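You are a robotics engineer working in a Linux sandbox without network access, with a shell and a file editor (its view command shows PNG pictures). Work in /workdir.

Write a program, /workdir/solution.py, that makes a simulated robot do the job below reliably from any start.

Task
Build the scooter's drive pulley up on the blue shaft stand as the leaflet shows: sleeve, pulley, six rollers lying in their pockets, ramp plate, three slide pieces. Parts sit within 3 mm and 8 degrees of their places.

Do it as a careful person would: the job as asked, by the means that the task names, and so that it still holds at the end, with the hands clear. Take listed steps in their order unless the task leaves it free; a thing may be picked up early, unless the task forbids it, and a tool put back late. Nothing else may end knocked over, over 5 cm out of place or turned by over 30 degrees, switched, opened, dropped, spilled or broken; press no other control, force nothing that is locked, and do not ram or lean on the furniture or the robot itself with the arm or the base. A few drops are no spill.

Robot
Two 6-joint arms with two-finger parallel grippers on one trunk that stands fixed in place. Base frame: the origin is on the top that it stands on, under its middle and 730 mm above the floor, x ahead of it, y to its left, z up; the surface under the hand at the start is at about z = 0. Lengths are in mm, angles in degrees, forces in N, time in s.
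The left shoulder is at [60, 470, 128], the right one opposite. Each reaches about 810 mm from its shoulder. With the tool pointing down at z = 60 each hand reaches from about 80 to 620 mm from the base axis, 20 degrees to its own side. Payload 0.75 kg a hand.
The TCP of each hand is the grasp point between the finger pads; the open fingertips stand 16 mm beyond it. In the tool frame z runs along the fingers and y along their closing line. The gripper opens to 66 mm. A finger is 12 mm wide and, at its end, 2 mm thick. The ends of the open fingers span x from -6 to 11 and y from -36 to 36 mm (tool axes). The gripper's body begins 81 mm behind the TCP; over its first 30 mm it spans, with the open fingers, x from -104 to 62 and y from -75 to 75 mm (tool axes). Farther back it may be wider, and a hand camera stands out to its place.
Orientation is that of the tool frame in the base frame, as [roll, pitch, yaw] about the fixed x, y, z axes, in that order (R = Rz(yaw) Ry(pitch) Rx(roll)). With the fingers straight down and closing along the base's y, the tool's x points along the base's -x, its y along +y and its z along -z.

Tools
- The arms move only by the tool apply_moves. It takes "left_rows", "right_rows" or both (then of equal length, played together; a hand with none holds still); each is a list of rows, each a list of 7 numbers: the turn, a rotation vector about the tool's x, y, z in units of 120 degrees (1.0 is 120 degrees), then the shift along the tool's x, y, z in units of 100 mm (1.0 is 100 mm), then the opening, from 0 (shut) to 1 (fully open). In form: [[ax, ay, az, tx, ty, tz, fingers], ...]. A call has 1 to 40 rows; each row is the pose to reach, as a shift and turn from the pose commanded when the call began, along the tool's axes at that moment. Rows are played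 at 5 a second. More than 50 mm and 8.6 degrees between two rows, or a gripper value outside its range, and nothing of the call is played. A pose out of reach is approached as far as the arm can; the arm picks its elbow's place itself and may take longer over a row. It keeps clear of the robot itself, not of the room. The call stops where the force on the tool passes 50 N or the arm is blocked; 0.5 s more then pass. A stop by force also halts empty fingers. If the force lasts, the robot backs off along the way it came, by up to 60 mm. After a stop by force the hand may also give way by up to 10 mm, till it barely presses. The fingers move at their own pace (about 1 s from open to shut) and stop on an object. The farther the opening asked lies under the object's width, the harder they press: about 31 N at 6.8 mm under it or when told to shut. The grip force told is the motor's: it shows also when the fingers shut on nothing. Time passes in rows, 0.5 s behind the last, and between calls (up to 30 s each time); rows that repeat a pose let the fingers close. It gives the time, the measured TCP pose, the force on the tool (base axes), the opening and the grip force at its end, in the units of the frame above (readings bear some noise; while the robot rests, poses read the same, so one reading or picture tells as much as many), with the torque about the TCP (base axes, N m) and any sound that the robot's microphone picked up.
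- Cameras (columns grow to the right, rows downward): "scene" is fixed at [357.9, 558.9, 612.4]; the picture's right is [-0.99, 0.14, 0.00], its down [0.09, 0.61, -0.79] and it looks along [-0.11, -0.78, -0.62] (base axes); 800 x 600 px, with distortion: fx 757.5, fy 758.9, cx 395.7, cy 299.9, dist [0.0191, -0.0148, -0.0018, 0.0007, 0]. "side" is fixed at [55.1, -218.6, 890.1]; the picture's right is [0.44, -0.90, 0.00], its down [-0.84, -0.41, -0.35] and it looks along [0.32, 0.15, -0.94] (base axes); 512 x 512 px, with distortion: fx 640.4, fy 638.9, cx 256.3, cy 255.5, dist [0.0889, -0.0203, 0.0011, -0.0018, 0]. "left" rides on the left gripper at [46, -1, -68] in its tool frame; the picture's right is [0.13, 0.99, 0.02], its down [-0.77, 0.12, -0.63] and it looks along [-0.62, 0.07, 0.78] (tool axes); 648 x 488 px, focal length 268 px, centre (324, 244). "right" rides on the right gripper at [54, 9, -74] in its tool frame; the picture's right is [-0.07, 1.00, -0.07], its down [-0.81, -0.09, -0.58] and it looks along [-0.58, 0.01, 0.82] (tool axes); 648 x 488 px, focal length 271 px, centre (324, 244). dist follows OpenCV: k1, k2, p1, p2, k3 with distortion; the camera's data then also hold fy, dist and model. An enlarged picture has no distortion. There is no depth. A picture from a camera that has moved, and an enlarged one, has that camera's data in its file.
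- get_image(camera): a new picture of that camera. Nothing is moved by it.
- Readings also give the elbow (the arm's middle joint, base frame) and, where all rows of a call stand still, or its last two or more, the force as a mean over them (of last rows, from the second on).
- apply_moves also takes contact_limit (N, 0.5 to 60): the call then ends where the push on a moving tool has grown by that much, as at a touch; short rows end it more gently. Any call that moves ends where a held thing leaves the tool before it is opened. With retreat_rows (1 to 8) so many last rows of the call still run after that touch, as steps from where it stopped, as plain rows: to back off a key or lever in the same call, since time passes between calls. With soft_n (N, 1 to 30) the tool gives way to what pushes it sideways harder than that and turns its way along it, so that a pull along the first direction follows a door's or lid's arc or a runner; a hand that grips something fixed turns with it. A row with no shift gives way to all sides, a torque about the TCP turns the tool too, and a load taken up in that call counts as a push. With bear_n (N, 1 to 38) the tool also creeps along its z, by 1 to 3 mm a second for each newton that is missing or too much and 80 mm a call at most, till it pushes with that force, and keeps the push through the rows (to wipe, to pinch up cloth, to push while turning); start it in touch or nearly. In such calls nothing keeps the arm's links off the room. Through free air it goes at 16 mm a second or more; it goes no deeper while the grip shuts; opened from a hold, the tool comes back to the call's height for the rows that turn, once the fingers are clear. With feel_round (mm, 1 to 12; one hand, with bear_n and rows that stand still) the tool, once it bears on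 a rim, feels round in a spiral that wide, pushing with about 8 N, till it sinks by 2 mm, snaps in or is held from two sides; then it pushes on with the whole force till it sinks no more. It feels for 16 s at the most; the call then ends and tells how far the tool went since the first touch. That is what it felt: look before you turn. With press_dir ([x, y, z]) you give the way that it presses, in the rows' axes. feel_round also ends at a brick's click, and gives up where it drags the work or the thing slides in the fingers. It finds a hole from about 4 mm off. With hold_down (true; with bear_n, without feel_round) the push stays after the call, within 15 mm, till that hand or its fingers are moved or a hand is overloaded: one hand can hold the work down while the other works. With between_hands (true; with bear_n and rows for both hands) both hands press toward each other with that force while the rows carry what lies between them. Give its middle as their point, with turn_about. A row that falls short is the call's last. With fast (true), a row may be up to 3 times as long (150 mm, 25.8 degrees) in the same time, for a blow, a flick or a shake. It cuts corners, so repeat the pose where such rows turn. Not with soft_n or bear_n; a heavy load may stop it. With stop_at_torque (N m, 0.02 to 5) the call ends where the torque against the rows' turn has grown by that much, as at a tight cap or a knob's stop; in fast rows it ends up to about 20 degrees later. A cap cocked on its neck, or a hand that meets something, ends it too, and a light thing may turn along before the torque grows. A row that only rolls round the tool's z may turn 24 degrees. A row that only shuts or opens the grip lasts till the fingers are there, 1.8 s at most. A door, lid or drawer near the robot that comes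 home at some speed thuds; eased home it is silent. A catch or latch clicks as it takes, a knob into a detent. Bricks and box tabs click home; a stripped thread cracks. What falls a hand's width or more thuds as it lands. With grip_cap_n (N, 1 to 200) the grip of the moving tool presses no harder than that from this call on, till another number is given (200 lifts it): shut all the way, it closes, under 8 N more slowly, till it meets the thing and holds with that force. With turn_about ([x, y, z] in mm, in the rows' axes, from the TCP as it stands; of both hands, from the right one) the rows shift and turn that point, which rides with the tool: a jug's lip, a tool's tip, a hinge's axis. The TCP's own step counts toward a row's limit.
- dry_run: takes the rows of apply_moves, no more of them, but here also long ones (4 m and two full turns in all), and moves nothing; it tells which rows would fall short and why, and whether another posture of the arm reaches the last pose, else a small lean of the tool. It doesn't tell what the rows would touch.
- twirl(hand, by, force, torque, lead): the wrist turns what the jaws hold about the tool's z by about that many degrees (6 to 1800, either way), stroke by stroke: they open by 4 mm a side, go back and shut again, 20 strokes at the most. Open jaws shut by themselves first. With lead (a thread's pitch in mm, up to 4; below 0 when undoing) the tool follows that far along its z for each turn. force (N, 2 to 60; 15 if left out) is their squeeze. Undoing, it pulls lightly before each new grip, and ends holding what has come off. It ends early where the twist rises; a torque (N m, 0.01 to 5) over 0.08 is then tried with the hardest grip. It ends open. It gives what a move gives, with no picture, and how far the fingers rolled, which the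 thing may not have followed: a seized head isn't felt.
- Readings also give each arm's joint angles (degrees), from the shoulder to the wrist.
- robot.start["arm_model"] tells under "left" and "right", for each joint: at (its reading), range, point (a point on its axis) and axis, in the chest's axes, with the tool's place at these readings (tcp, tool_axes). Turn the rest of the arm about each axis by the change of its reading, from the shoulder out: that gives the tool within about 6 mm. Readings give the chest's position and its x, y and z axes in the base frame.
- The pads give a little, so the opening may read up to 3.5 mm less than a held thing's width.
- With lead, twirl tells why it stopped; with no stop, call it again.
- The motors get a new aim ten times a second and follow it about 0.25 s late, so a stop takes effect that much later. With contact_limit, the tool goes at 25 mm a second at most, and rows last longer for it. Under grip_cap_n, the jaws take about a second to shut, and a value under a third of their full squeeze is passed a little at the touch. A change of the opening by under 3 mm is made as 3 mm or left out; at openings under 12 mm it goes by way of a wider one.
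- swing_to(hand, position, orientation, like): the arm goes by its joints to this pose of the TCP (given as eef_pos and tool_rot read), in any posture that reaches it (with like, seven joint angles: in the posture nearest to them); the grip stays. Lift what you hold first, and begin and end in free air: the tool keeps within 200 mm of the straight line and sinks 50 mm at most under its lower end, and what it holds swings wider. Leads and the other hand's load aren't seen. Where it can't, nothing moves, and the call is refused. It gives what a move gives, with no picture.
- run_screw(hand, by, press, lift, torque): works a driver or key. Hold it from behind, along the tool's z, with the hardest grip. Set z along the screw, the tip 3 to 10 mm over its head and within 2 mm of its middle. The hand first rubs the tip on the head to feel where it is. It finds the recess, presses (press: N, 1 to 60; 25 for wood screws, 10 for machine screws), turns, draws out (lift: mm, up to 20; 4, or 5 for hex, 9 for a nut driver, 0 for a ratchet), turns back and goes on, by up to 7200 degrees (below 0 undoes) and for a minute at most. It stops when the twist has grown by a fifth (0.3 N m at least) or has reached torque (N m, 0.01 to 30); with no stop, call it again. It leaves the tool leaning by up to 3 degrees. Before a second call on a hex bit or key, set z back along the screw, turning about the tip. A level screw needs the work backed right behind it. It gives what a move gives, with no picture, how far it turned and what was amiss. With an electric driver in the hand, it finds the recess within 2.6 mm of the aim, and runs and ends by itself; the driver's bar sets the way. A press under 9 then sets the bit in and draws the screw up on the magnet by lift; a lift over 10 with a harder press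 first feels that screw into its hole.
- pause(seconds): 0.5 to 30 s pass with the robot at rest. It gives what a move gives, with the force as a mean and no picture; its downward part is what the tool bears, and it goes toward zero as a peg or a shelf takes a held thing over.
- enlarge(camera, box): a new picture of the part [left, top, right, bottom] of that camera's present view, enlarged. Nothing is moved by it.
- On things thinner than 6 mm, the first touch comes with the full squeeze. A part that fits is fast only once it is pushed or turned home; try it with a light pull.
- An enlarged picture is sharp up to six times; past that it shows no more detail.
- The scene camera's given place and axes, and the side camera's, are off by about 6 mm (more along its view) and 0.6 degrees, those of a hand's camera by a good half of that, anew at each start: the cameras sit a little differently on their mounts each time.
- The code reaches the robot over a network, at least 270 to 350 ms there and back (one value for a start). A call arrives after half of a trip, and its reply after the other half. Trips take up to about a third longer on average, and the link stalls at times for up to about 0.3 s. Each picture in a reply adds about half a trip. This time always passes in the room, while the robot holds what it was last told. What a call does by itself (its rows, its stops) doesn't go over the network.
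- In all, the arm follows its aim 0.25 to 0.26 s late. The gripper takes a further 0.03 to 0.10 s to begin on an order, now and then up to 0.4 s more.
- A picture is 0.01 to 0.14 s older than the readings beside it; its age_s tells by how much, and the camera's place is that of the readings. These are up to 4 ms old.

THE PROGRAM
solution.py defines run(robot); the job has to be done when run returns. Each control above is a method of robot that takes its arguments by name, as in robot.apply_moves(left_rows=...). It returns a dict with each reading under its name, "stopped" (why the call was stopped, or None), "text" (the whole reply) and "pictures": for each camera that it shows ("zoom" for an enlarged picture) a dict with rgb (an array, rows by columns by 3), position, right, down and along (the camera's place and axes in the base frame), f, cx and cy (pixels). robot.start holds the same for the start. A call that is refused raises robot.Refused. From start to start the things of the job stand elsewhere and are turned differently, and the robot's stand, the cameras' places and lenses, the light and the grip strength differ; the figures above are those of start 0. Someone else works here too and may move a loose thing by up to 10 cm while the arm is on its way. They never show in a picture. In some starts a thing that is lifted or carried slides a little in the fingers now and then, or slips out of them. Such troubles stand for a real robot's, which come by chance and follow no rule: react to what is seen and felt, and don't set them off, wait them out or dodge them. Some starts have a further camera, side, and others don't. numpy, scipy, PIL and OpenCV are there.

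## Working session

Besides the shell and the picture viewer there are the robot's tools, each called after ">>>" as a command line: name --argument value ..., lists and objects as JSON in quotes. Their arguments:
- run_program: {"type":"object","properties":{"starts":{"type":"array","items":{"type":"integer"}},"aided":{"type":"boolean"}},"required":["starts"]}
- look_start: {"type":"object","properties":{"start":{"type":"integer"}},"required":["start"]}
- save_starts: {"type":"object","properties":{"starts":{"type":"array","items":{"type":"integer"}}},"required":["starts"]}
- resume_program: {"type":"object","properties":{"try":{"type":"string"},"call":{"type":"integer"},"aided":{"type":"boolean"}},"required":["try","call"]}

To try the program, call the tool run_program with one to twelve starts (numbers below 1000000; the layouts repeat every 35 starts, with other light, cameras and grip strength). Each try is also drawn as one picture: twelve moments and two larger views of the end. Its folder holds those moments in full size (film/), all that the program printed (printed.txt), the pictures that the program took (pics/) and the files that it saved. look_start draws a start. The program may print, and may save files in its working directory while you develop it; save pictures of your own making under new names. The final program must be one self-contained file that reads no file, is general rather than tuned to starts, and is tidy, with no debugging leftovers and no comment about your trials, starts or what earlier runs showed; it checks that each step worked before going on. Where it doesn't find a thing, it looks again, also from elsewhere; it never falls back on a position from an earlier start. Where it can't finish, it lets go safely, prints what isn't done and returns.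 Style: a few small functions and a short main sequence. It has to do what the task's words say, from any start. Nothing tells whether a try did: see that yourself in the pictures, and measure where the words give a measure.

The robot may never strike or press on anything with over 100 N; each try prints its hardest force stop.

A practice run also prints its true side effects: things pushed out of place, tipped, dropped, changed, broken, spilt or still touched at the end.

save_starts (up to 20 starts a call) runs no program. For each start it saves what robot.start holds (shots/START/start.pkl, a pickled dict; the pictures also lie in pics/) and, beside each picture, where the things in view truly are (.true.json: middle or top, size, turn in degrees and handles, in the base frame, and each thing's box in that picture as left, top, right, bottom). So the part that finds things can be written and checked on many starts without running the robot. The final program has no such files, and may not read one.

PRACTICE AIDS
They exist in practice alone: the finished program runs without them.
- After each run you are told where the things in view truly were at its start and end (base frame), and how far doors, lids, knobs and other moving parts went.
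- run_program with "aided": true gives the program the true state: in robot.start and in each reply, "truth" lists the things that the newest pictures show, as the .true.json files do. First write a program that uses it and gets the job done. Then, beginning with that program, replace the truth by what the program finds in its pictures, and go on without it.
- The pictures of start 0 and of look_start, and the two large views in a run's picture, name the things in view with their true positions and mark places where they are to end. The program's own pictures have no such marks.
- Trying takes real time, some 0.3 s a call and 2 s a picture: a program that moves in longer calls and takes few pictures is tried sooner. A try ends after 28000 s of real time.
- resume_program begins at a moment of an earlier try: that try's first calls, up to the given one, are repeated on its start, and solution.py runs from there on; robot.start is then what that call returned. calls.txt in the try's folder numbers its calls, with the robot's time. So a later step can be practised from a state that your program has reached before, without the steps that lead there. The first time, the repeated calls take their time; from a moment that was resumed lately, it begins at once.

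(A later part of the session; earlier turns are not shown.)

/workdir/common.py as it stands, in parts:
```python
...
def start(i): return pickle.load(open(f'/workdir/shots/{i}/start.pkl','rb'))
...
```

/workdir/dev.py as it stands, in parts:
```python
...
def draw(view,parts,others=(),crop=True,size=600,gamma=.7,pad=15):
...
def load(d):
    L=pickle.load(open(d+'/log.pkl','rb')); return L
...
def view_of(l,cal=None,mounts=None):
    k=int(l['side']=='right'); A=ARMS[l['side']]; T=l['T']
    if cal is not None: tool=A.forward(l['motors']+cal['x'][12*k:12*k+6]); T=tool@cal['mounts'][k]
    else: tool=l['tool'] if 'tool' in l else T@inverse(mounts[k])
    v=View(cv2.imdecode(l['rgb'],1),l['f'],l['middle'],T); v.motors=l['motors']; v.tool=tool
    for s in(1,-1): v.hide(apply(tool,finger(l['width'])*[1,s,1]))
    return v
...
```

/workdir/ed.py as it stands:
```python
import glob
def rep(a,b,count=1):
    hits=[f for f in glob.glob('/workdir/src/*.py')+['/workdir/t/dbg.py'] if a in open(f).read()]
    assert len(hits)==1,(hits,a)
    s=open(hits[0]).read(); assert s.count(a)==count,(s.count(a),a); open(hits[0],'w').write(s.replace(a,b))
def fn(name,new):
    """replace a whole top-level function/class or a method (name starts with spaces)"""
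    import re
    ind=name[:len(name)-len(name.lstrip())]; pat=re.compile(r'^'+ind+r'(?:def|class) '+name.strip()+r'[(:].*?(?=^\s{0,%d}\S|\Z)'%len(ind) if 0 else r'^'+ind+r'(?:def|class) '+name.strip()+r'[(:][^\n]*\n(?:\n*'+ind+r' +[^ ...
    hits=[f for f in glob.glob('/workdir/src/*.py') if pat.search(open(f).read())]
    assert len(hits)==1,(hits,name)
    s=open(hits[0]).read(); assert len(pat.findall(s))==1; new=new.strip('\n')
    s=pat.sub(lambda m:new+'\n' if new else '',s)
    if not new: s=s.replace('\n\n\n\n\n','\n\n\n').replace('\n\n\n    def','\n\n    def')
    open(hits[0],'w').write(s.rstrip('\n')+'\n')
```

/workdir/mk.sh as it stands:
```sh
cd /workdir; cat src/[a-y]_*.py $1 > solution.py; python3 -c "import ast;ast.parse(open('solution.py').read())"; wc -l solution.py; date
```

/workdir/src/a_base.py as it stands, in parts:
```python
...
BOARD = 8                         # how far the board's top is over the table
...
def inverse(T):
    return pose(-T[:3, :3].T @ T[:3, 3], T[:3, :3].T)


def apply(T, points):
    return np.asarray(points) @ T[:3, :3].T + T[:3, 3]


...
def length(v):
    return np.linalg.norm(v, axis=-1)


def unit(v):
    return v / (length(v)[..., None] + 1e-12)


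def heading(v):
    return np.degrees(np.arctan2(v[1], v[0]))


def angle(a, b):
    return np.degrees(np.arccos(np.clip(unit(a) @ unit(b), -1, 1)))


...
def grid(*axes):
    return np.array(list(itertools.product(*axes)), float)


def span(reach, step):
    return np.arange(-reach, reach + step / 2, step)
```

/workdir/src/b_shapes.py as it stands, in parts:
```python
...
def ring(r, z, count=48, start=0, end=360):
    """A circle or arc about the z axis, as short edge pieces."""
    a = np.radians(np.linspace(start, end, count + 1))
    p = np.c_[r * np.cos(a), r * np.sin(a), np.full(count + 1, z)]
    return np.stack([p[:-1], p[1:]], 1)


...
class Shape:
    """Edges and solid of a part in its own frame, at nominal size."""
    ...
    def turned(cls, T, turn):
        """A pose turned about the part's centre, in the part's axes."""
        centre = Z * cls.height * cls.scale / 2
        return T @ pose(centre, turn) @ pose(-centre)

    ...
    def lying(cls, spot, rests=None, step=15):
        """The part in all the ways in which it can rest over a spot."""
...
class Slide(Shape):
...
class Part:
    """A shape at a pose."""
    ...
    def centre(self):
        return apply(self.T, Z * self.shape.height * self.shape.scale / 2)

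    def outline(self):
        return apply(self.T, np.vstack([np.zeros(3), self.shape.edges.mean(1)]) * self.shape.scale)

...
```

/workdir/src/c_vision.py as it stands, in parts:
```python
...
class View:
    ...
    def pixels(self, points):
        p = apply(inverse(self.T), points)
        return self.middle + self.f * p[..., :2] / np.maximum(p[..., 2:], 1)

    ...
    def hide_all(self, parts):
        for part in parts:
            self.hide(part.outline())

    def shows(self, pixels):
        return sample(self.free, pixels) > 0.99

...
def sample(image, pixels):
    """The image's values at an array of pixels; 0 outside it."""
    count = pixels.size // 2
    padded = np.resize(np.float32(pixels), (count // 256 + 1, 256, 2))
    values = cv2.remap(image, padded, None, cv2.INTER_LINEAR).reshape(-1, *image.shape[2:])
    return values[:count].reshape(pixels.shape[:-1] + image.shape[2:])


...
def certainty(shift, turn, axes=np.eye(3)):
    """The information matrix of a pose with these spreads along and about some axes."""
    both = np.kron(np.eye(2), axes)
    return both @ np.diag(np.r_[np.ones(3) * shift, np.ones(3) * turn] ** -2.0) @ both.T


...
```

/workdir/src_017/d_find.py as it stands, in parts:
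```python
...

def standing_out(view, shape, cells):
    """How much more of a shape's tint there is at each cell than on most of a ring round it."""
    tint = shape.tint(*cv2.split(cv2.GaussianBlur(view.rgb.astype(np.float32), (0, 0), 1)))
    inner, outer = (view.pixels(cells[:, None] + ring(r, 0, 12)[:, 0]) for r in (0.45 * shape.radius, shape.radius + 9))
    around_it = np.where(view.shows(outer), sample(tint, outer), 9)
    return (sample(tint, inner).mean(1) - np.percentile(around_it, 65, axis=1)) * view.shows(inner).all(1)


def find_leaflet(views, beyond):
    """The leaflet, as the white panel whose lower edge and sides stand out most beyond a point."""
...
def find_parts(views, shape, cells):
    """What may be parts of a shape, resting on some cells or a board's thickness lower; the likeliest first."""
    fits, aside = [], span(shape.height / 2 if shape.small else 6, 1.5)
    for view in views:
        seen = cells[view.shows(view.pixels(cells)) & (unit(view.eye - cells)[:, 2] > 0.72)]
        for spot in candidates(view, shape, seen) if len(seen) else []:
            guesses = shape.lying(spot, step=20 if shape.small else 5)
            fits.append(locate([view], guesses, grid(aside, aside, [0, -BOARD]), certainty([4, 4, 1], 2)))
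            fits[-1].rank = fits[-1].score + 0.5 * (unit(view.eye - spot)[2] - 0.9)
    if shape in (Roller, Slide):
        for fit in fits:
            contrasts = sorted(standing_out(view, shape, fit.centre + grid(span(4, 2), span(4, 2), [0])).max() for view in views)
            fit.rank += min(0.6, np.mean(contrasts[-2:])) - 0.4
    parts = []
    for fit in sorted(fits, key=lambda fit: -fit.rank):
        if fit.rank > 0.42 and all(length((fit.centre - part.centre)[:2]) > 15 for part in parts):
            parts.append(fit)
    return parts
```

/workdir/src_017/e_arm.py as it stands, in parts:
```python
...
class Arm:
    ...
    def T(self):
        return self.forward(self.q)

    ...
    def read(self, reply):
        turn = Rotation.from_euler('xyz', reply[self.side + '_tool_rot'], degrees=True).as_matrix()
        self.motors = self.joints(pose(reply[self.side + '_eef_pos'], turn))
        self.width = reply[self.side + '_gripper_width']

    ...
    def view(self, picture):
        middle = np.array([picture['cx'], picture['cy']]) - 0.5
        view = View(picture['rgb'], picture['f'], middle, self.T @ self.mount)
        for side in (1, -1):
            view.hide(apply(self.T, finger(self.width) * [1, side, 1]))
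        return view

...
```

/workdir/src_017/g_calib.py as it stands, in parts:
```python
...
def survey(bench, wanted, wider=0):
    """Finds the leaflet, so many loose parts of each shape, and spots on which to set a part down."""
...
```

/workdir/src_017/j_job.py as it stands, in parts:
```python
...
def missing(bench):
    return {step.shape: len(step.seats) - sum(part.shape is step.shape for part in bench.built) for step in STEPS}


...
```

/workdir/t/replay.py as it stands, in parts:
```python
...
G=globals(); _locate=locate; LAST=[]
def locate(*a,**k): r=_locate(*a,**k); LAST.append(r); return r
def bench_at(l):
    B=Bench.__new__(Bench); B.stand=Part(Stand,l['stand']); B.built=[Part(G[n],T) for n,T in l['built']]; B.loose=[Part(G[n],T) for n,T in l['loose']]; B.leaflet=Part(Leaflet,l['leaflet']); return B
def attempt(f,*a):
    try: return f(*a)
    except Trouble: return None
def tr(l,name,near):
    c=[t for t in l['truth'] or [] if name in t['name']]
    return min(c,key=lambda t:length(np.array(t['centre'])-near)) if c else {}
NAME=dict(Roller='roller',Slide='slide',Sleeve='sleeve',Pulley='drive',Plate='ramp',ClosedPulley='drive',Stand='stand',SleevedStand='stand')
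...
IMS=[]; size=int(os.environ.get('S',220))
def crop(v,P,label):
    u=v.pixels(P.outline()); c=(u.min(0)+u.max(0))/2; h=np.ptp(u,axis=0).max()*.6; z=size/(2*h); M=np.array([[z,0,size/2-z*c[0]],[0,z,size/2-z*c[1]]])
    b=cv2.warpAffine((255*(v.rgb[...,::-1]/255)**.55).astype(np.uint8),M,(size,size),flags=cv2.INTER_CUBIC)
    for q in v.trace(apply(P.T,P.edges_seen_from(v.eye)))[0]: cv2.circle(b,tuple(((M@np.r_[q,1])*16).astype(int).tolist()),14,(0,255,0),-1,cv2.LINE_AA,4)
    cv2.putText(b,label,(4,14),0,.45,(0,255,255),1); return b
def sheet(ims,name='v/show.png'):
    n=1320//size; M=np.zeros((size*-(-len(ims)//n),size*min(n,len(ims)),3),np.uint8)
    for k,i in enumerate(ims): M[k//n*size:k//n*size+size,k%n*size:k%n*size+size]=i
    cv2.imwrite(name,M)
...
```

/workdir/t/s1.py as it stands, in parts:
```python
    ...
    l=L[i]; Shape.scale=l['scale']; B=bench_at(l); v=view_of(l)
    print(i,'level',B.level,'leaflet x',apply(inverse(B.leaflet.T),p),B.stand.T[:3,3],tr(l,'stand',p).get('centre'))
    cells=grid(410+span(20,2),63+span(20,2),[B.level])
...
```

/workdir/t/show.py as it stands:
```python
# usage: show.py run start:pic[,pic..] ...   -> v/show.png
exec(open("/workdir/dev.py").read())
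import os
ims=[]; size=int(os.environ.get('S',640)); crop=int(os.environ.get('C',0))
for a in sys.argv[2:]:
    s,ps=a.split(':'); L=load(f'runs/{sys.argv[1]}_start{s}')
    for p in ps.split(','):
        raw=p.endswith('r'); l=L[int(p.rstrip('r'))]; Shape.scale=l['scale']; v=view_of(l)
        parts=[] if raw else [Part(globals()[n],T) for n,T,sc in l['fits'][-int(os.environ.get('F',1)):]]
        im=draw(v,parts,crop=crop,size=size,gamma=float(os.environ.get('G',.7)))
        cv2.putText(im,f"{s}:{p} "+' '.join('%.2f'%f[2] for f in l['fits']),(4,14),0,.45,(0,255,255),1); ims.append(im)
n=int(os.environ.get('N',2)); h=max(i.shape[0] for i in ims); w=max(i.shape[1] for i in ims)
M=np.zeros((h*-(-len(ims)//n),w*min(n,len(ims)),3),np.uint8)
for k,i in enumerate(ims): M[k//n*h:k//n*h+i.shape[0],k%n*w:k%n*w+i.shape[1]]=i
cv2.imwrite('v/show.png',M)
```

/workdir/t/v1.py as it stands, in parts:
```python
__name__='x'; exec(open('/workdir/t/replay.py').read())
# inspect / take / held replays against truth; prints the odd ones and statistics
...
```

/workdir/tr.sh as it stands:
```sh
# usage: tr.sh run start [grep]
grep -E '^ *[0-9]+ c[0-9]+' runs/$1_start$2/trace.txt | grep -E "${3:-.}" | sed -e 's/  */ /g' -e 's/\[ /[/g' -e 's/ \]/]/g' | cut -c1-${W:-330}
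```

```bash
cd /workdir && python3 -c "
import json,glob
for s in (22,57,92,24,59,94,27,62,97):
    d=json.load(open(f'shots/{s}/pics/000_scene.true.json'))
    print(s,[(t['name'][:5],t['centre'],t['tilt'],t['yaw']) for t in d['things'] if 'slide' in t['name'] or 'leaf' in t['name']])
print([t['name'] for t in d['things']])
for s in list(range(37))+[70,71]:
    d=json.load(open(f'shots/{s}/pics/000_scene.true.json'))
    odd=[(t['name'][:9],t['centre'],t['tilt']) for t in d['things'] if ('slide' in t['name'] or 'sleeve' in t['name'] or 'plate' in t['name'] or 'pulley' in t['name']) and t['tilt']>1 or 'roller' in t['name'] and t['tilt']!=90]
    if odd: print(s,odd)
"; cat t/replay.py
```

```text
22 [('black', [511.0, 164.0, 7.0], 75, 81.0), ('black', [454.0, -64.0, 17.0], 0, -45.0), ('black', [366.0, 207.0, 17.0], 0, -15.0), ('pulle', [624.0, 95.0, 130.0], 0, -91.0)]
57 [('black', [509.0, 156.0, 7.0], 75, 75.0), ('black', [454.0, -64.0, 17.0], 0, -45.0), ('black', [366.0, 207.0, 17.0], 0, -15.0), ('pulle', [624.0, 95.0, 130.0], 0, -91.0)]
92 [('black', [513.0, 162.0, 7.0], 75, 79.0), ('black', [454.0, -64.0, 17.0], 0, -45.0), ('black', [366.0, 207.0, 17.0], 0, -15.0), ('pulle', [624.0, 95.0, 130.0], 0, -91.0)]
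24 [('black', [243.0, -58.0, 12.0], 0, 94.0), ('black', [488.0, 92.0, 4.0], 0, 150.0), ('black', [507.0, 55.0, 3.0], 90, 109.0), ('pulle', [615.0, 77.0, 126.0], 0, -86.0)]
59 [('black', [243.0, -58.0, 12.0], 0, 94.0), ('black', [488.0, 93.0, 4.0], 0, 150.0), ('black', [507.0, 41.0, 0.0], 75, -177.0), ('pulle', [615.0, 77.0, 126.0], 0, -86.0)]
94 [('black', [243.0, -58.0, 12.0], 0, 94.0), ('black', [488.0, 93.0, 4.0], 0, 150.0), ('black', [505.0, 49.0, 2.0], 75, 111.0), ('pulle', [615.0, 77.0, 126.0], 0, -86.0)]
27 [('black', [330.0, 269.0, 11.0], 0, -79.0), ('black', [459.0, 139.0, 3.0], 0, 30.0), ('black', [481.0, 101.0, 7.0], 140, 121.0), ('pulle', [591.0, 83.0, 125.0], 0, -86.0)]
62 [('black', [330.0, 269.0, 11.0], 0, -79.0), ('black', [459.0, 139.0, 3.0], 0, 30.0), ('black', [481.0, 96.0, 7.0], 153, 121.0), ('pulle', [591.0, 83.0, 125.0], 0, -86.0)]
97 [('black', [330.0, 269.0, 11.0], 0, -79.0), ('black', [459.0, 139.0, 3.0], 0, 30.0), ('black', [470.0, 102.0, -1.0], 90, 11.0), ('pulle', [591.0, 83.0, 125.0], 0, -86.0)]
['blue shaft stand', 'steel sleeve', 'drive pulley', 'gold ramp plate', 'red roller', 'red roller', 'red roller', 'red roller', 'red roller', 'red roller', 'black slide piece', 'black slide piece', 'black slide piece', 'pulley parts board', 'pulley leaflet']
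5 [('drive pul', [333.0, 233.0, 29.0], 3)]
6 [('drive pul', [249.0, 250.0, 22.0], 2)]
22 [('black sli', [511.0, 164.0, 7.0], 75)]
24 [('black sli', [507.0, 55.0, 3.0], 90)]
27 [('black sli', [481.0, 101.0, 7.0], 140)]
# replay.py kinds run:start ...
exec(open("/workdir/dev.py").read())
G=globals(); _locate=locate; LAST=[]
def locate(*a,**k): r=_locate(*a,**k); LAST.append(r); return r
def bench_at(l):
    B=Bench.__new__(Bench); B.stand=Part(Stand,l['stand']); B.built=[Part(G[n],T) for n,T in l['built']]; B.loose=[Part(G[n],T) for n,T in l['loose']]; B.leaflet=Part(Leaflet,l['leaflet']); return B
def attempt(f,*a):
    try: return f(*a)
    except Trouble: return None
def tr(l,name,near):
    c=[t for t in l['truth'] or [] if name in t['name']]
    return min(c,key=lambda t:length(np.array(t['centre'])-near)) if c else {}
NAME=dict(Roller='roller',Slide='slide',Sleeve='sleeve',Pulley='drive',Plate='ramp',ClosedPulley='drive',Stand='stand',SleevedStand='stand')
def d(p,l):
    t=tr(l,NAME[p.shape.__name__],p.centre)
    return f"{p.shape.__name__[:6]} {p.score:.2f} err {(p.centre-t.get('centre',np.nan)).round(1)} yaw {heading(p.T[:3,0]):.1f}/{t.get('yaw')} tilt {angle(p.T[:3,2],Z):.1f}"
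import os
IMS=[]; size=int(os.environ.get('S',220))
def crop(v,P,label):
    u=v.pixels(P.outline()); c=(u.min(0)+u.max(0))/2; h=np.ptp(u,axis=0).max()*.6; z=size/(2*h); M=np.array([[z,0,size/2-z*c[0]],[0,z,size/2-z*c[1]]])
    b=cv2.warpAffine((255*(v.rgb[...,::-1]/255)**.55).astype(np.uint8),M,(size,size),flags=cv2.INTER_CUBIC)
    for q in v.trace(apply(P.T,P.edges_seen_from(v.eye)))[0]: cv2.circle(b,tuple(((M@np.r_[q,1])*16).astype(int).tolist()),14,(0,255,0),-1,cv2.LINE_AA,4)
    cv2.putText(b,label,(4,14),0,.45,(0,255,255),1); return b
def sheet(ims,name='v/show.png'):
    n=1320//size; M=np.zeros((size*-(-len(ims)//n),size*min(n,len(ims)),3),np.uint8)
    for k,i in enumerate(ims): M[k//n*size:k//n*size+size,k%n*size:k%n*size+size]=i
    cv2.imwrite(name,M)
if __name__=='__main__':
  kinds=sys.argv[1]
  for a in sys.argv[2:]:
    r,s=a.split(':'); L=load(f'runs/{r}_start{s}')
    for i,l in enumerate(L):
        Shape.scale=l['scale']; tag=l['tag'].split('/')[-1]; old=l['fits'][-1] if l['fits'] else None; t0=time.time(); LAST.clear(); x=''
        if 'i' in kinds and tag=='inspect' and L[i-1]['tag']==l['tag'] and old and (old[0]=='Slide' or 'R' in kinds):
            B=bench_at(l); V=[view_of(L[i-1]),view_of(l)]; part=min([p for p in B.loose if p.shape.__name__==old[0]],key=lambda p:length(p.T[:3,3]-old[1][:3,3]))
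            spot=np.r_[part.centre[:2],max(B.level,part.outline()[:,2].min())]
            sp=candidates(V[0].reduced(spot,1.2),part.shape,spot+grid(span(24,1.5),span(24,1.5),[-2])); spot=min(sp,key=lambda n:length(n-spot))
            attempt(how_it_lies,V,part.shape,spot,[]); x=f'spot {(LAST[-1].centre-spot).round()}'
        elif 't' in kinds and tag=='take' and (old[0]=='Slide' or 'R' in kinds): attempt(sight_loose,view_of(l),Part(G[old[0]],old[1]))
        elif 'h' in kinds and tag=='sight_held' and (l['held'][0]=='Slide' or 'R' in kinds):
            class A: T=l['tool']; held=Part(G[l['held'][0]],l['held'][1]); look=lambda p:view_of(l)
            b=Part(A.held.shape,A.held.T); attempt(sight_held,A); x=f'in hand {(A.held.centre-b.centre).round(1)} {gap(b.T,A.held.T)[3:].round(1)}'
        elif 'a' in kinds and tag in('fit_in','empty_seats') and len(l['built'])>1: attempt(sight_assembly,bench_at(l),view_of(l)); old=l['fits'][0]
        if LAST: IMS.append(crop(view_of(l),LAST[-1].fits[-1],f'{s}:{i} {LAST[-1].score:.2f}'))
        if LAST: print(s,i,tag[:7],d(LAST[-1],l),'was %.2f'%old[2] if old else '',x,'%.0fs'%(time.time()-t0),flush=True)
  sheet(IMS,os.environ.get('O','v/show.png'))
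```

```bash
cd /workdir && W=260 sh tr.sh 017 27 'survey|TROUBLE|STOPPED' | head -30; S=600 python3 t/show.py 017 27:151r,152r
```

```text
 206 c50 p19 survey Pul [258. 218. 12.] 0.80; Pla [411. -78. -3.] 0.82; Rol [232. -84. -1.] 0.92; Rol [234. -130. -0.] 0.89; Rol [231. -46. 7.] 0.86; Rol [291. -131. -1.] 0.86; Rol [285. -36. -1.] 0.84; Rol [291. -61. 7.] 0.80; Sle [342. 35. 8.] 0.75; Sli [332
1561 c442 p136 survey spot [135. -30. -0.8] (35s)
1703 c474 p150 survey Sli [476. 96. 2.] 0.57 spot [135. 0. -0.8] (52s)
1754 c479 p152 TROUBLE inspect it is no longer where it was
1900 c507 p163 survey spot [135. 0. -0.9] (29s)
2026 c534 p174 survey Sli [160. 370. -0.] 0.47 spot [135. -15. -0.9] (53s)
2061 c536 p174 TROUBLE inspect a move was cut short
2178 c565 p185 survey spot [135. 0. -1.] (31s)
2299 c592 p197 survey Sli [180. -23. -0.] 0.45 spot [135. -30. -1.] (55s)
2352 c597 p198 TROUBLE inspect it is no longer where it was
2450 c622 p209 survey spot [150. -15. -1.7] (27s)
2582 c648 p220 survey spot [135. 0. -1.7] (44s)
2765 c686 p236 survey Sli [129. 374. 9.] 0.44 spot [150. 15. -1.7] (62s)
```

View /workdir/v/show.png

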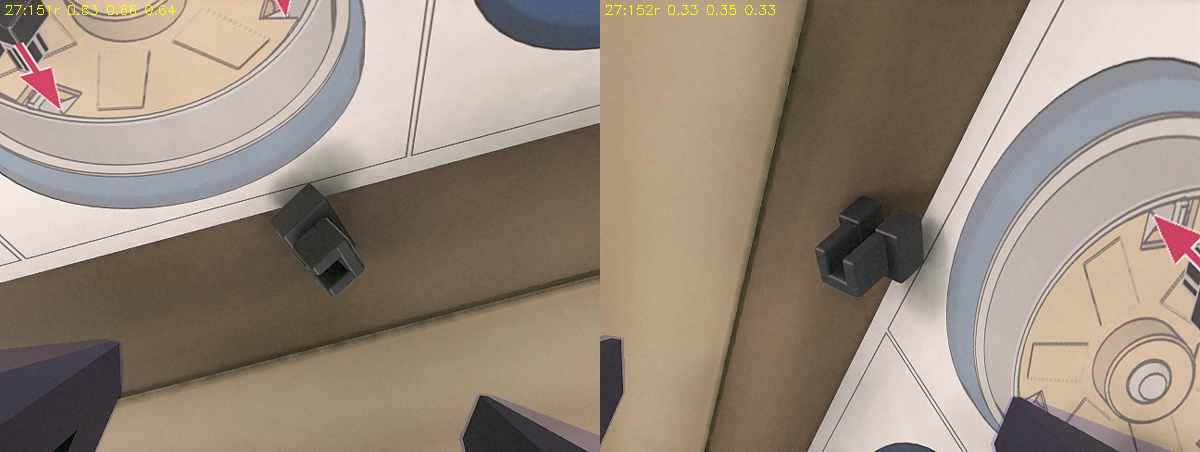

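```bash
cd /workdir && cat > t/f1.py <<'E'
__name__='x'; exec(open('/workdir/t/replay.py').read())
L=load('runs/017_start27'); i=152; l=L[i]; Shape.scale=l['scale']; B=bench_at(l)
print('level',B.level,Shape.scale,tr(l,'slide',np.array([480,100,0])), tr(l,'stand',0))
V=[view_of(L[i-1]),view_of(l)]; it=iter(V); part=B.loose[-1]
class A: look=lambda *a:next(it); shoulder=0
B.arms=[A]; B.visit=lambda *a,**k:A; t0=time.time(); attempt(inspect,B,part); print(time.time()-t0)
for r in LAST: print(r.centre,angle(r.T[:3,2],Z),r.score,[(f.centre,round(angle(f.T[:3,2],Z)),round(f.score,2)) for f in r.fits], r.outline()[:,2].min())
r=LAST[-1]
for v,f in zip(V,r.fits): IMS.append(crop(v,f,'%.2f'%f.score))
for k in range(3):
    gs=[Part(Slide,Slide.turned(r.T,t)) for t in grid(span(10,10),span(10,10),span(10,10))]
    r=locate(V,gs,grid(span(3,1),span(3,1),span(3,3)),certainty(5,12),keep=8); print(r.centre,angle(r.T[:3,2],Z),r.score,[(f.centre,round(angle(f.T[:3,2],Z)),round(f.score,2)) for f in r.fits])
for v,f in zip(V,r.fits): IMS.append(crop(v,f,'%.2f'%f.score))
sheet(IMS)
E
S=330 python3 t/f1.py
```

```text
level -0.8309836955486389 0.9346807802647585 {'name': 'black slide piece', 'centre': [481.0, 101.0, 7.0], 'size': [14.0, 19.0, 21.0], 'yaw': 121.0, 'tilt': 140, 'foot_top_z': [-8.0, 21.0]} {'name': 'blue shaft stand', 'centre': [249.0, 58.0, 30.0], 'size': [115.0, 115.0, 60.0], 'yaw': 103.0, 'tilt': 0, 'foot_top_z': [0.0, 59.0]}
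13.85203742980957
[478.66  93.85   3.61] 85.71693605211746 0.34496491068703383 [(array([479.24,  93.72,   9.26]), 83, np.float64(0.45)), (array([477.3 ,  96.55,   7.24]), 86, np.float64(0.25))] -5.742153405772184
[477.14  93.14   7.53] 152.80455961635346 0.3795404866441227 [(array([477.48,  93.5 ,   8.69]), 158, np.float64(0.42)), (array([475.49,  96.03,  12.3 ]), 152, np.float64(0.36))] -6.474255810297855
[477.15  93.01   6.86] 151.47147693077935 0.467989962722033 [(array([477.77,  93.08,   5.27]), 156, np.float64(0.51)), (array([476.58,  93.15,   7.59]), 148, np.float64(0.44))] -7.220849124801088
[476.91  92.03   5.07] 141.45185220141792 0.767611970383863 [(array([476.95,  91.99,   1.54]), 140, np.float64(0.79)), (array([477.79,  89.82,   2.3 ]), 140, np.float64(0.75))]
[476.92  92.05   5.12] 141.76999240666325 0.7711996802231617 [(array([476.96,  91.99,   1.63]), 140, np.float64(0.79)), (array([477.67,  90.15,   2.76]), 141, np.float64(0.75))]
[476.93  92.     5.01] 141.26991859339577 0.7732240684467067 [(array([476.96,  91.98,   1.49]), 140, np.float64(0.79)), (array([477.86,  89.65,   2.06]), 140, np.float64(0.76))]
```

View /workdir/v/show.png

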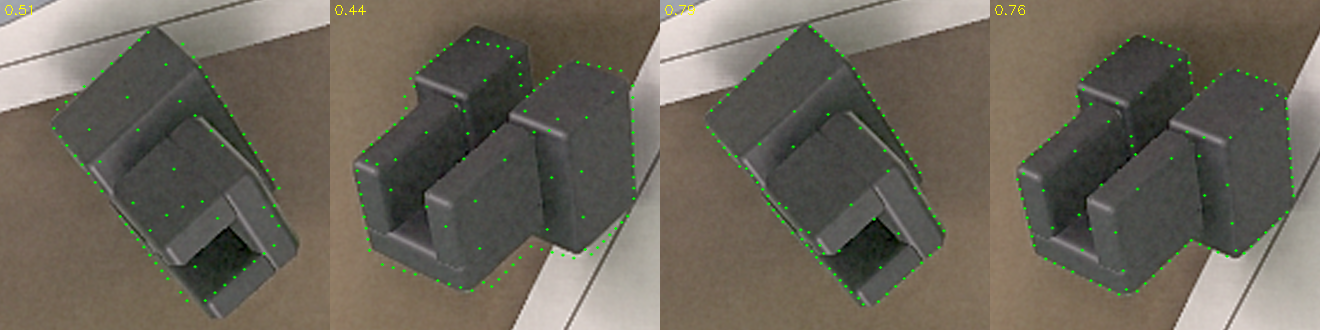

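```bash
cd /workdir && cat > t/f2.py <<'E'
__name__='x'; exec(open('/workdir/t/replay.py').read())
for rd,p in (('runs/017_start27',np.array([477,92,0.])),('runs/015_start22',np.array([508,160,0.])),('runs/017_start24',np.array([505,50,0.]))):
  L=load(rd); n=0
  for i,l in enumerate(L):
    if not l['tag'].endswith('survey') or n>7: continue
    Shape.scale=l['scale']; B=bench_at(l); v=view_of(l); p[2]=B.level
    if not v.shows(v.pixels(p[None]))[0] or unit(v.eye-p)[2]<.72: continue
    j=next((k for k in range(i,len(L)) if not L[k]['tag'].endswith('survey')),i); B=bench_at(L[j])
    cells=p+grid(span(14,2),span(14,2),[0]); out=[]; n+=1
    for k in range(2):
        s=standing_out(v,Slide,cells+11*Z); out.append('%.2f'%s.max())
        if k==0: spot=cells[s.argmax()]
        v.hide_all([B.leaflet])
    f=locate([v],Slide.lying(spot,step=20),grid(span(11.5,1.5),span(11.5,1.5),[0,-BOARD]),certainty([4,4,1],2))
    print(rd[-2:],i,'up %.2f'%unit(v.eye-p)[2],out,'score %.2f'%f.score,'leaflet x',apply(inverse(B.leaflet.T),spot)[0].round())
    u=v.pixels(spot+11*Z).astype(int); im=draw(v,[],crop=False,size=648); im=cv2.getRectSubPix(im,(110,110),tuple(u.tolist())); im=cv2.resize(im,(size,size)); cv2.putText(im,f'{rd[-2:]}:{i}',(4,14),0,.45,(0,255,255),1); IMS.append(im)
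sheet(IMS)
E
python3 t/f2.py
```

```text
27 18 up 0.84 ['1.36', '0.71'] score 0.37 leaflet x -12.0
27 128 up 0.85 ['1.44', '0.75'] score 0.46 leaflet x -16.0
27 132 up 0.98 ['1.11', '0.79'] score 0.41 leaflet x -15.0
27 137 up 0.74 ['1.11', '0.45'] score 0.41 leaflet x -21.0
27 141 up 0.88 ['1.20', '0.71'] score 0.21 leaflet x -17.0
27 142 up 0.93 ['1.17', '-0.00'] score 0.25 leaflet x -14.0
27 147 up 0.77 ['1.33', '0.82'] score 0.42 leaflet x -14.0
27 149 up 0.93 ['1.23', '0.66'] score 0.37 leaflet x -16.0
22 19 up 0.97 ['0.76', '0.64'] score 0.59 leaflet x -18.0
24 16 up 0.90 ['1.48', '1.32'] score 0.53 leaflet x -12.0
24 20 up 0.86 ['1.54', '1.24'] score 0.57 leaflet x -11.0
24 165 up 0.97 ['0.05', '0.05'] score 0.00 leaflet x -28.0
24 168 up 0.99 ['0.07', '0.04'] score 0.00 leaflet x 1.0
24 181 up 0.74 ['-0.00', '-0.00'] score 0.00 leaflet x -29.0
24 182 up 0.95 ['0.09', '0.02'] score 0.00 leaflet x -3.0
24 184 up 0.77 ['-0.00', '-0.00'] score 0.00 leaflet x -23.0
24 185 up 0.80 ['0.07', '0.03'] score 0.00 leaflet x -3.0
```

View /workdir/v/show.png

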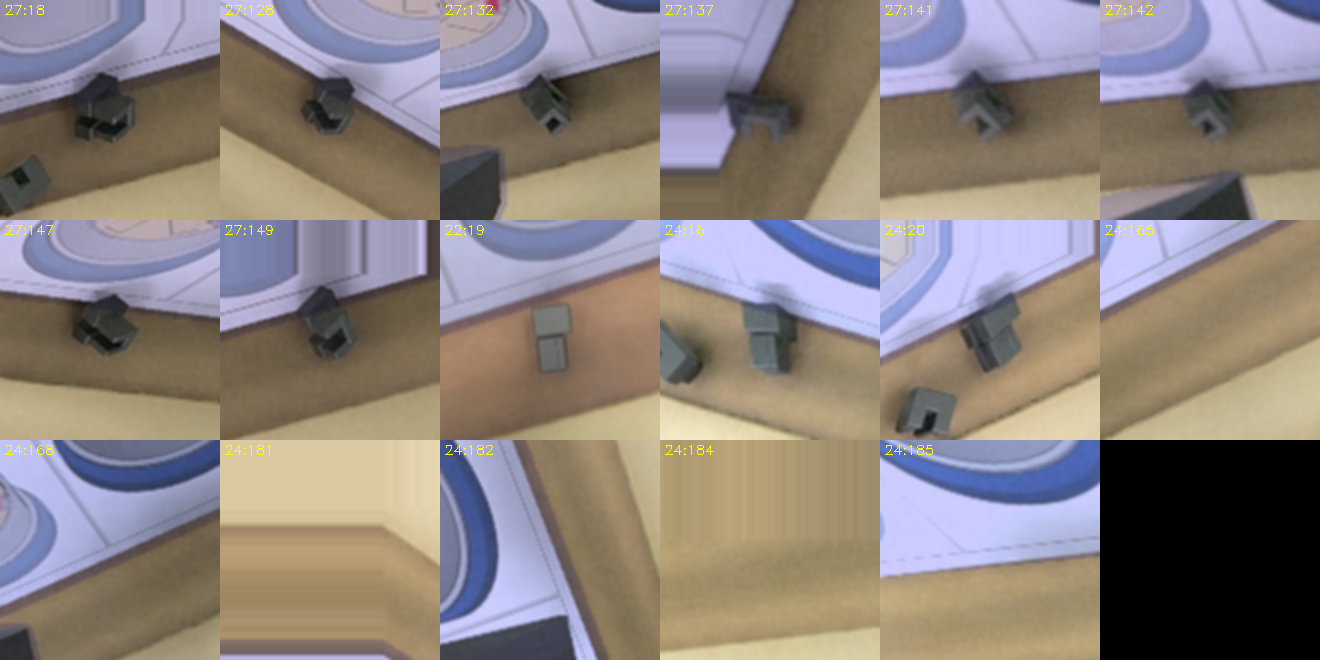

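```bash
cd /workdir && cat > t/f3.py <<'E'
__name__='x'; exec(open('/workdir/t/replay.py').read())
# replays surveys: f3.py Shapes run:start[:nth,..]
for a in sys.argv[2:]:
 r,s,*nth=a.split(':')
 for rd in sorted(glob.glob(f'runs/{r}_start{s}')):
  L=load(rd); groups=[list(g) for k,g in itertools.groupby(range(len(L)),lambda i:L[i]['tag'].endswith('survey') and (L[i]['tag'],str(L[i]['leaflet']))) if k]
  for n,g in enumerate(groups):
    if str(n) not in (nth[0].split(',') if nth else ['0']): continue
    l=L[g[0]]; Shape.scale=l['scale']; B=bench_at(l); B.failures=[]; V=[view_of(L[i]) for i in g]; cover=lambda *a:V; flat_spots=lambda *a:[]
    _fp=G.setdefault('_fp0',find_parts); out=[]
    def find_parts(v,sh,c):
        f=_fp(v,sh,c)
        if sh.__name__ in sys.argv[1]:
            T=[t for i in g for t in L[i]['truth'] or [] if NAME[sh.__name__] in t['name']]
            out.append(sh.__name__+' '+' '.join('%.2f'%p.rank+('' if min([length(p.centre[:2]-t['centre'][:2]) for t in T],default=99)<16 else 'X'+str(p.centre[:2].round())) for p in f))
        return f
    t0=time.time(); survey(B,missing(B),int(os.environ.get('WIDER',0))); print(rd[5:],g[0],g[-1],*out,'%.0fs'%(time.time()-t0),flush=True)
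E
python3 t/f3.py Slide 017:27:0,1,3 015:22 017:24
```

```text
017_start27 13 19 Slide 1.02 0.58 61s
017_start27 127 136 Slide  41s
017_start27 155 163 Slide 0.60 35s
015_start22 13 19 Slide 1.06 1.04 0.55 68s
017_start24 13 20 Slide 0.88 0.77 0.76 65s
```

```bash
cd /workdir && cat > t/f4.py <<'E'
__name__='x'; exec(open('/workdir/t/replay.py').read())
L=load('runs/017_start27'); g=range(127,137); l=L[127]; Shape.scale=l['scale']; B=bench_at(l); B.failures=[]; V=[view_of(L[i]) for i in g]; cover=lambda *a:V; flat_spots=lambda *a:[]
print(B.leaflet.T[:3,3],heading(B.leaflet.T[:3,0]))
survey(B,missing(B)); print(B.leaflet.T[:3,3],heading(B.leaflet.T[:3,0]))
for f in LAST: print(f.centre.round(),'%.2f %.2f'%(f.score,f.rank),np.array([standing_out(view, Slide, f.centre + grid(span(4, 2), span(4, 2), [0])).max() for view in V]))
E
python3 t/f4.py
```

```text
[490.45  68.15  -9.19] 2.4999999999999996
[491.87  67.68  -8.83] 2.500000000000001
[262. 200.  10.] 0.00 0.11 [ 0.3   0.1  -0.   -0.    0.4   0.29 -0.    0.47 -0.    0.46]
[473. 100.  10.] 0.46 0.19 [-0.   -0.   -0.   -0.   -0.    0.29 -0.   -0.   -0.   -0.  ]
[263. 208.  10.] 0.00 -0.05 [ 0.3   0.14 -0.   -0.    0.37  0.3  -0.    0.26 -0.    0.22]
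[376. 297.  10.] 0.00 -0.27 [-0.   -0.01 -0.    0.12 -0.   -0.   -0.   -0.   -0.    0.07]
[250. 190.  10.] 0.00 -0.35 [ 0.04 -0.01 -0.   -0.    0.16 -0.   -0.    0.09 -0.    0.08]
[158.  97.  10.] 0.00 -0.37 [-0.12  0.06  0.01 -0.02  0.01 -0.   -0.18 -0.   -0.   -0.  ]
[477.  90.   2.] 0.38 0.41 [-0.   -0.   -0.   -0.   -0.    0.78 -0.   -0.   -0.   -0.  ]
[265. 190.  10.] 0.00 0.03 [ 0.05  0.01 -0.   -0.    0.22  0.23 -0.    0.49 -0.    0.54]
[ 220. -176.    0.] 0.03 -0.10 [ 0.12 -0.   -0.   -0.   -0.   -0.    0.34 -0.   -0.   -0.  ]
[ 246. -177.    2.] 0.03 -0.10 [ 0.1  -0.   -0.   -0.   -0.   -0.    0.32 -0.   -0.   -0.  ]
[ 305. -171.    8.] 0.02 -0.05 [-0.   -0.   -0.    0.13 -0.   -0.    0.31  0.26 -0.    0.26]
[175. -27.  10.] 0.00 -0.21 [-0.   -0.    0.18 -0.    0.12  0.09  0.07 -0.05  0.25  0.03]
[ 408. -161.   -0.] 0.06 0.06 [-0.   -0.   -0.   -0.   -0.    0.13 -0.    0.4  -0.    0.3 ]
[ 342. -170.    2.] 0.01 -0.01 [-0.   -0.   -0.    0.18 -0.    0.14 -0.    0.32 -0.    0.34]
[ 451. -164.   -2.] 0.05 -0.05 [-0.   -0.   -0.   -0.   -0.    0.11 -0.    0.27 -0.    0.24]
[ 311. -174.    0.] 0.00 -0.07 [-0.   -0.   -0.    0.14 -0.   -0.    0.31  0.28 -0.    0.3 ]
[ 389. -169.   10.] 0.04 -0.04 [-0.   -0.   -0.   -0.   -0.    0.03 -0.    0.29 -0.    0.25]
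[182. -32.   2.] 0.00 -0.20 [-0.   -0.    0.21 -0.    0.14  0.02  0.22  0.07  0.23  0.04]
[168. -14.  10.] 0.00 -0.32 [-0.   -0.   -0.03 -0.   -0.02  0.1  -0.07  0.06  0.07  0.12]
[181. -47.   6.] 0.00 -0.19 [-0.   -0.13 -0.   -0.    0.14 -0.    0.19 -0.03  0.23 -0.07]
[ 346. -171.    2.] 0.01 -0.04 [-0.   -0.   -0.    0.17 -0.    0.14 -0.    0.33 -0.    0.34]
[ 312. -173.    2.] 0.01 -0.09 [-0.   -0.   -0.    0.13 -0.   -0.    0.3   0.28 -0.    0.3 ]
[ 419. -166.   -2.] 0.03 -0.02 [-0.   -0.   -0.   -0.   -0.    0.12 -0.    0.36 -0.    0.27]
[ 399. -166.   -2.] 0.02 -0.07 [-0.   -0.   -0.    0.07 -0.    0.13 -0.    0.31 -0.    0.26]
[ 446. -161.    0.] 0.05 -0.03 [-0.   -0.   -0.   -0.   -0.    0.11 -0.    0.31 -0.    0.24]
[ 455. -157.    0.] 0.09 -0.07 [-0.   -0.   -0.   -0.   -0.   -0.03 -0.    0.18 -0.    0.22]
[ 392. -167.    2.] 0.01 -0.08 [-0.   -0.   -0.    0.05 -0.    0.07 -0.    0.32 -0.    0.25]
```

```bash
cd /workdir && cat > /tmp/e.py <<'E'
from ed import *
fn('standing_out','''
def standing_out(view, shape, cells):
    """How much more of a shape's tint there is at each cell than on most of what shows of a ring round it."""
    tint = shape.tint(*cv2.split(cv2.GaussianBlur(view.rgb.astype(np.float32), (0, 0), 1)))
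    inner, outer = (view.pixels(cells[:, None] + ring(r, 0, 12)[:, 0]) for r in (0.45 * shape.radius, shape.radius + 9))
    around_it = np.sort(np.where(view.shows(outer), sample(tint, outer), 9))
    most = np.maximum(5, 0.62 * view.shows(outer).sum(1)).astype(int)
    return (sample(tint, inner).mean(1) - around_it[np.arange(len(cells)), most]) * view.shows(inner).all(1)
''')
fn('how_it_lies','''
def how_it_leans(views, shape, spot, others):
    """A small part at a spot, in whatever pose fits best."""
    ups = unit(np.vstack([ring(1, z, count)[:, 0] for z, count in ((0, 12), (0.6, 10), (-0.6, 10), (2, 6), (-2, 6))]))
    aside, turns = span(7.5, 1.25), grid(*[span(10, 10)] * 3)
    fit = locate(views, shape.lying(spot, list(ups), 20), grid(aside, aside, [0]), certainty(5, 12), others, keep=30)
    for _ in range(2):
        guesses = [Part(shape, shape.turned(fit.T, turn)) for turn in turns]
        fit = locate(views, guesses, grid(span(3, 1), span(3, 1), span(3, 3)), certainty(5, 12), others, keep=8)
    return fit


def how_it_lies(views, shape, spot, others):
    """A small part near a spot: in one of its resting poses if that fits well, else in any."""
    aside = span(shape.height / 2 + 4, 1.25)
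    fit = locate(views, shape.lying(spot), grid(aside, aside, [0]), certainty(5, 5), others, keep=10)
    if fit.score < 0.66:
        leaning = how_it_leans(views, shape, np.r_[fit.centre[:2], spot[2]], others)
        fit = leaning if leaning.score > fit.score + 0.03 else fit
    return locate(views, [fit], grid(span(1, 1), span(1, 1), [0]), certainty(4, 5), others)
''')
rep("fit.rank > 0.42 and","fit.rank > 0.25 and")
E
python3 -c "exec(open('/tmp/e.py').read())"; export OMP_NUM_THREADS=1 OPENBLAS_NUM_THREADS=1; (timeout 570 python3 t/f3.py Slide,Roller,Sleeve 017:27:0,1,2,3,4 015:22 017:24 > /tmp/a1 &  timeout 570 python3 t/f3.py Slide,Roller,Sleeve '017:1*'  > /tmp/a2; wait); cat /tmp/a1 /tmp/a2
```

```text
017_start27 13 19 Roller 0.96 0.94 0.93 0.91 0.91 0.90 Sleeve 0.75 0.59X[465. 116.] 0.58X[464. 135.] 0.58X[463. 156.] 0.56X[466.  97.] 0.49X[ 447. -142.] 0.46X[ 479. -127.] 0.42X[434. 112.] 0.41X[329. 254.] 0.38X[ 328. -177.] 0.38X[304. 208.] 0.36X[ 410. -172.] 0.36X[ 250. -182.] 0.34X[ 447. -170.] 0.34X[ 307. -181.] 0.32X[319. 316.] 0.32X[391. 320.] 0.32X[170.  29.] 0.30X[ 215. -186.] 0.28X[ 213. -150.] Slide 1.02 0.67 0.54 77s
017_start27 127 136 Slide 0.66 51s
017_start27 137 150 Slide 0.59 81s
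017_start27 155 163 Slide 0.73 41s
017_start27 164 174 Slide 0.52 0.45X[478.  82.] 72s
015_start22 13 19 Roller 1.06 0.95 0.94 0.92 0.89 0.83 Sleeve 0.90 0.64X[459. -66.] 0.56X[498. 224.] 0.50X[ 329. -221.] 0.50X[377. 200.] 0.47X[174. 131.] 0.47X[498. 249.] 0.46X[178. 215.] 0.46X[500. 266.] 0.45X[494. 156.] 0.45X[175. 154.] 0.44X[496. 186.] 0.39X[ 304. -116.] 0.38X[ 270. -105.] 0.37X[453. -80.] 0.34X[377. 304.] 0.33X[366. 212.] 0.32X[285. 307.] 0.28X[ 346. -219.] Slide 1.06 1.04 0.60 88s
017_start24 13 20 Roller 1.04 0.97 0.93 0.90 0.89 0.83 Sleeve 0.89 0.41X[248. -57.] 0.40X[487.  90.] 0.34X[488.  62.] 0.33X[ 332. -205.] 0.33X[173.  50.] 0.32X[ 372. -204.] 0.31X[491.  29.] 0.31X[485. 115.] 0.31X[273. -67.] 0.28X[ 395. -202.] Slide 0.88 0.77 0.76 81s
017_start10 13 21 Roller 0.99 0.97 0.96 0.95 0.90 0.90 Sleeve 0.94 0.75X[479.   6.] 0.69X[ 444. -180.] 0.53X[ 209. -157.] 0.49X[ 231. -153.] 0.47X[377. 289.] 0.46X[403.  65.] 0.45X[490. 214.] 0.44X[181. -10.] 0.43X[ 209. -132.] 0.43X[407.  92.] 0.41X[ 411. -179.] 0.38X[ 302. -205.] 0.38X[ 328. -206.] 0.35X[ 398. -209.] 0.35X[494. 247.] 0.35X[ 220. -169.] 0.32X[412. 288.] 0.26X[338. 217.] 0.26X[ 310. -109.] Slide 1.00 0.93 0.88 117s
017_start11 13 23 Roller 1.05 0.99 0.96 0.92 0.92 0.90 Sleeve 0.89 0.52X[252. 182.] 0.51X[ 264. -127.] 0.49X[362. 160.] 0.49X[254. -41.] 0.47X[ 295. -227.] 0.47X[388. 288.] 0.45X[244. 220.] 0.41X[424. 227.] 0.41X[391. 196.] 0.40X[428. 200.] 0.40X[398. 148.] 0.40X[422. 245.] 0.39X[259. -61.] 0.39X[ 319. -224.] 0.39X[367. 223.] 0.37X[227. 271.] 0.35X[106. 133.] 0.35X[112.  87.] 0.35X[261. 218.] 0.34X[388. 270.] 0.34X[371. 208.] 0.31X[ 431. -210.] 0.30X[ 341. -219.] 0.29 0.29X[254. 164.] 0.28X[245. 304.] 0.25X[293. 309.] Slide 1.03 1.02 0.96 161s
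017_start12 13 19 Roller 1.04 0.93 0.91 0.88 0.88 0.80 Sleeve 0.74 0.66X[323. 188.] 0.52X[448. -71.] 0.51X[325. 216.] 0.49X[212. 275.] 0.41X[365. -51.] 0.41X[ 229. -109.] 0.38X[168.  35.] 0.34X[205. -93.] 0.34X[314. 169.] 0.33X[238. -96.] 0.33X[493. 232.] 0.32X[443. -94.] 0.31X[399. 300.] 0.31X[173. 168.] 0.29X[285. -48.] 0.27X[426. -72.] 0.26X[ 279. -214.] 0.26X[ 254. -102.] Slide 1.05 0.93 0.92 112s
017_start13 13 21 Roller 1.04 1.02 0.99 0.98 0.93 0.88 Sleeve 0.86 0.69X[ 248. -109.] 0.49X[302. -62.] 0.48X[305. 204.] 0.46X[185.  40.] 0.46X[462. 123.] 0.45X[464. 107.] 0.44X[185.  25.] 0.43X[279. 196.] 0.42X[422. -13.] 0.42X[183.  -5.] 0.39X[183. -38.] 0.39X[195. 203.] 0.38X[ 336. -211.] 0.38X[271. 258.] 0.36X[379. 296.] 0.35X[340. 297.] 0.34X[ 226. -111.] 0.33X[428. 296.] 0.33X[318. -61.] 0.32X[290. 209.] 0.30X[ 308. -210.] 0.29X[ 269. -100.] 0.26X[270. 217.] Slide 0.99 0.93 0.84 146s
```

```bash
cd /workdir && python3 -c "
from ed import *
rep('fit.rank > 0.25 and','fit.rank > 0.35 and')" && grep -n "how_it_leans\|most = " src/*.py && sh mk.sh t/dbg.py
```

```text
src/d_find.py:19:    most = np.maximum(5, 0.62 * view.shows(outer).sum(1)).astype(int)
src/i_handle.py:10:def how_it_leans(views, shape, spot, others):
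src/i_handle.py:26:        leaning = how_it_leans(views, shape, np.r_[fit.centre[:2], spot[2]], others)
1546 solution.py
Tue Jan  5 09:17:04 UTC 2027
```

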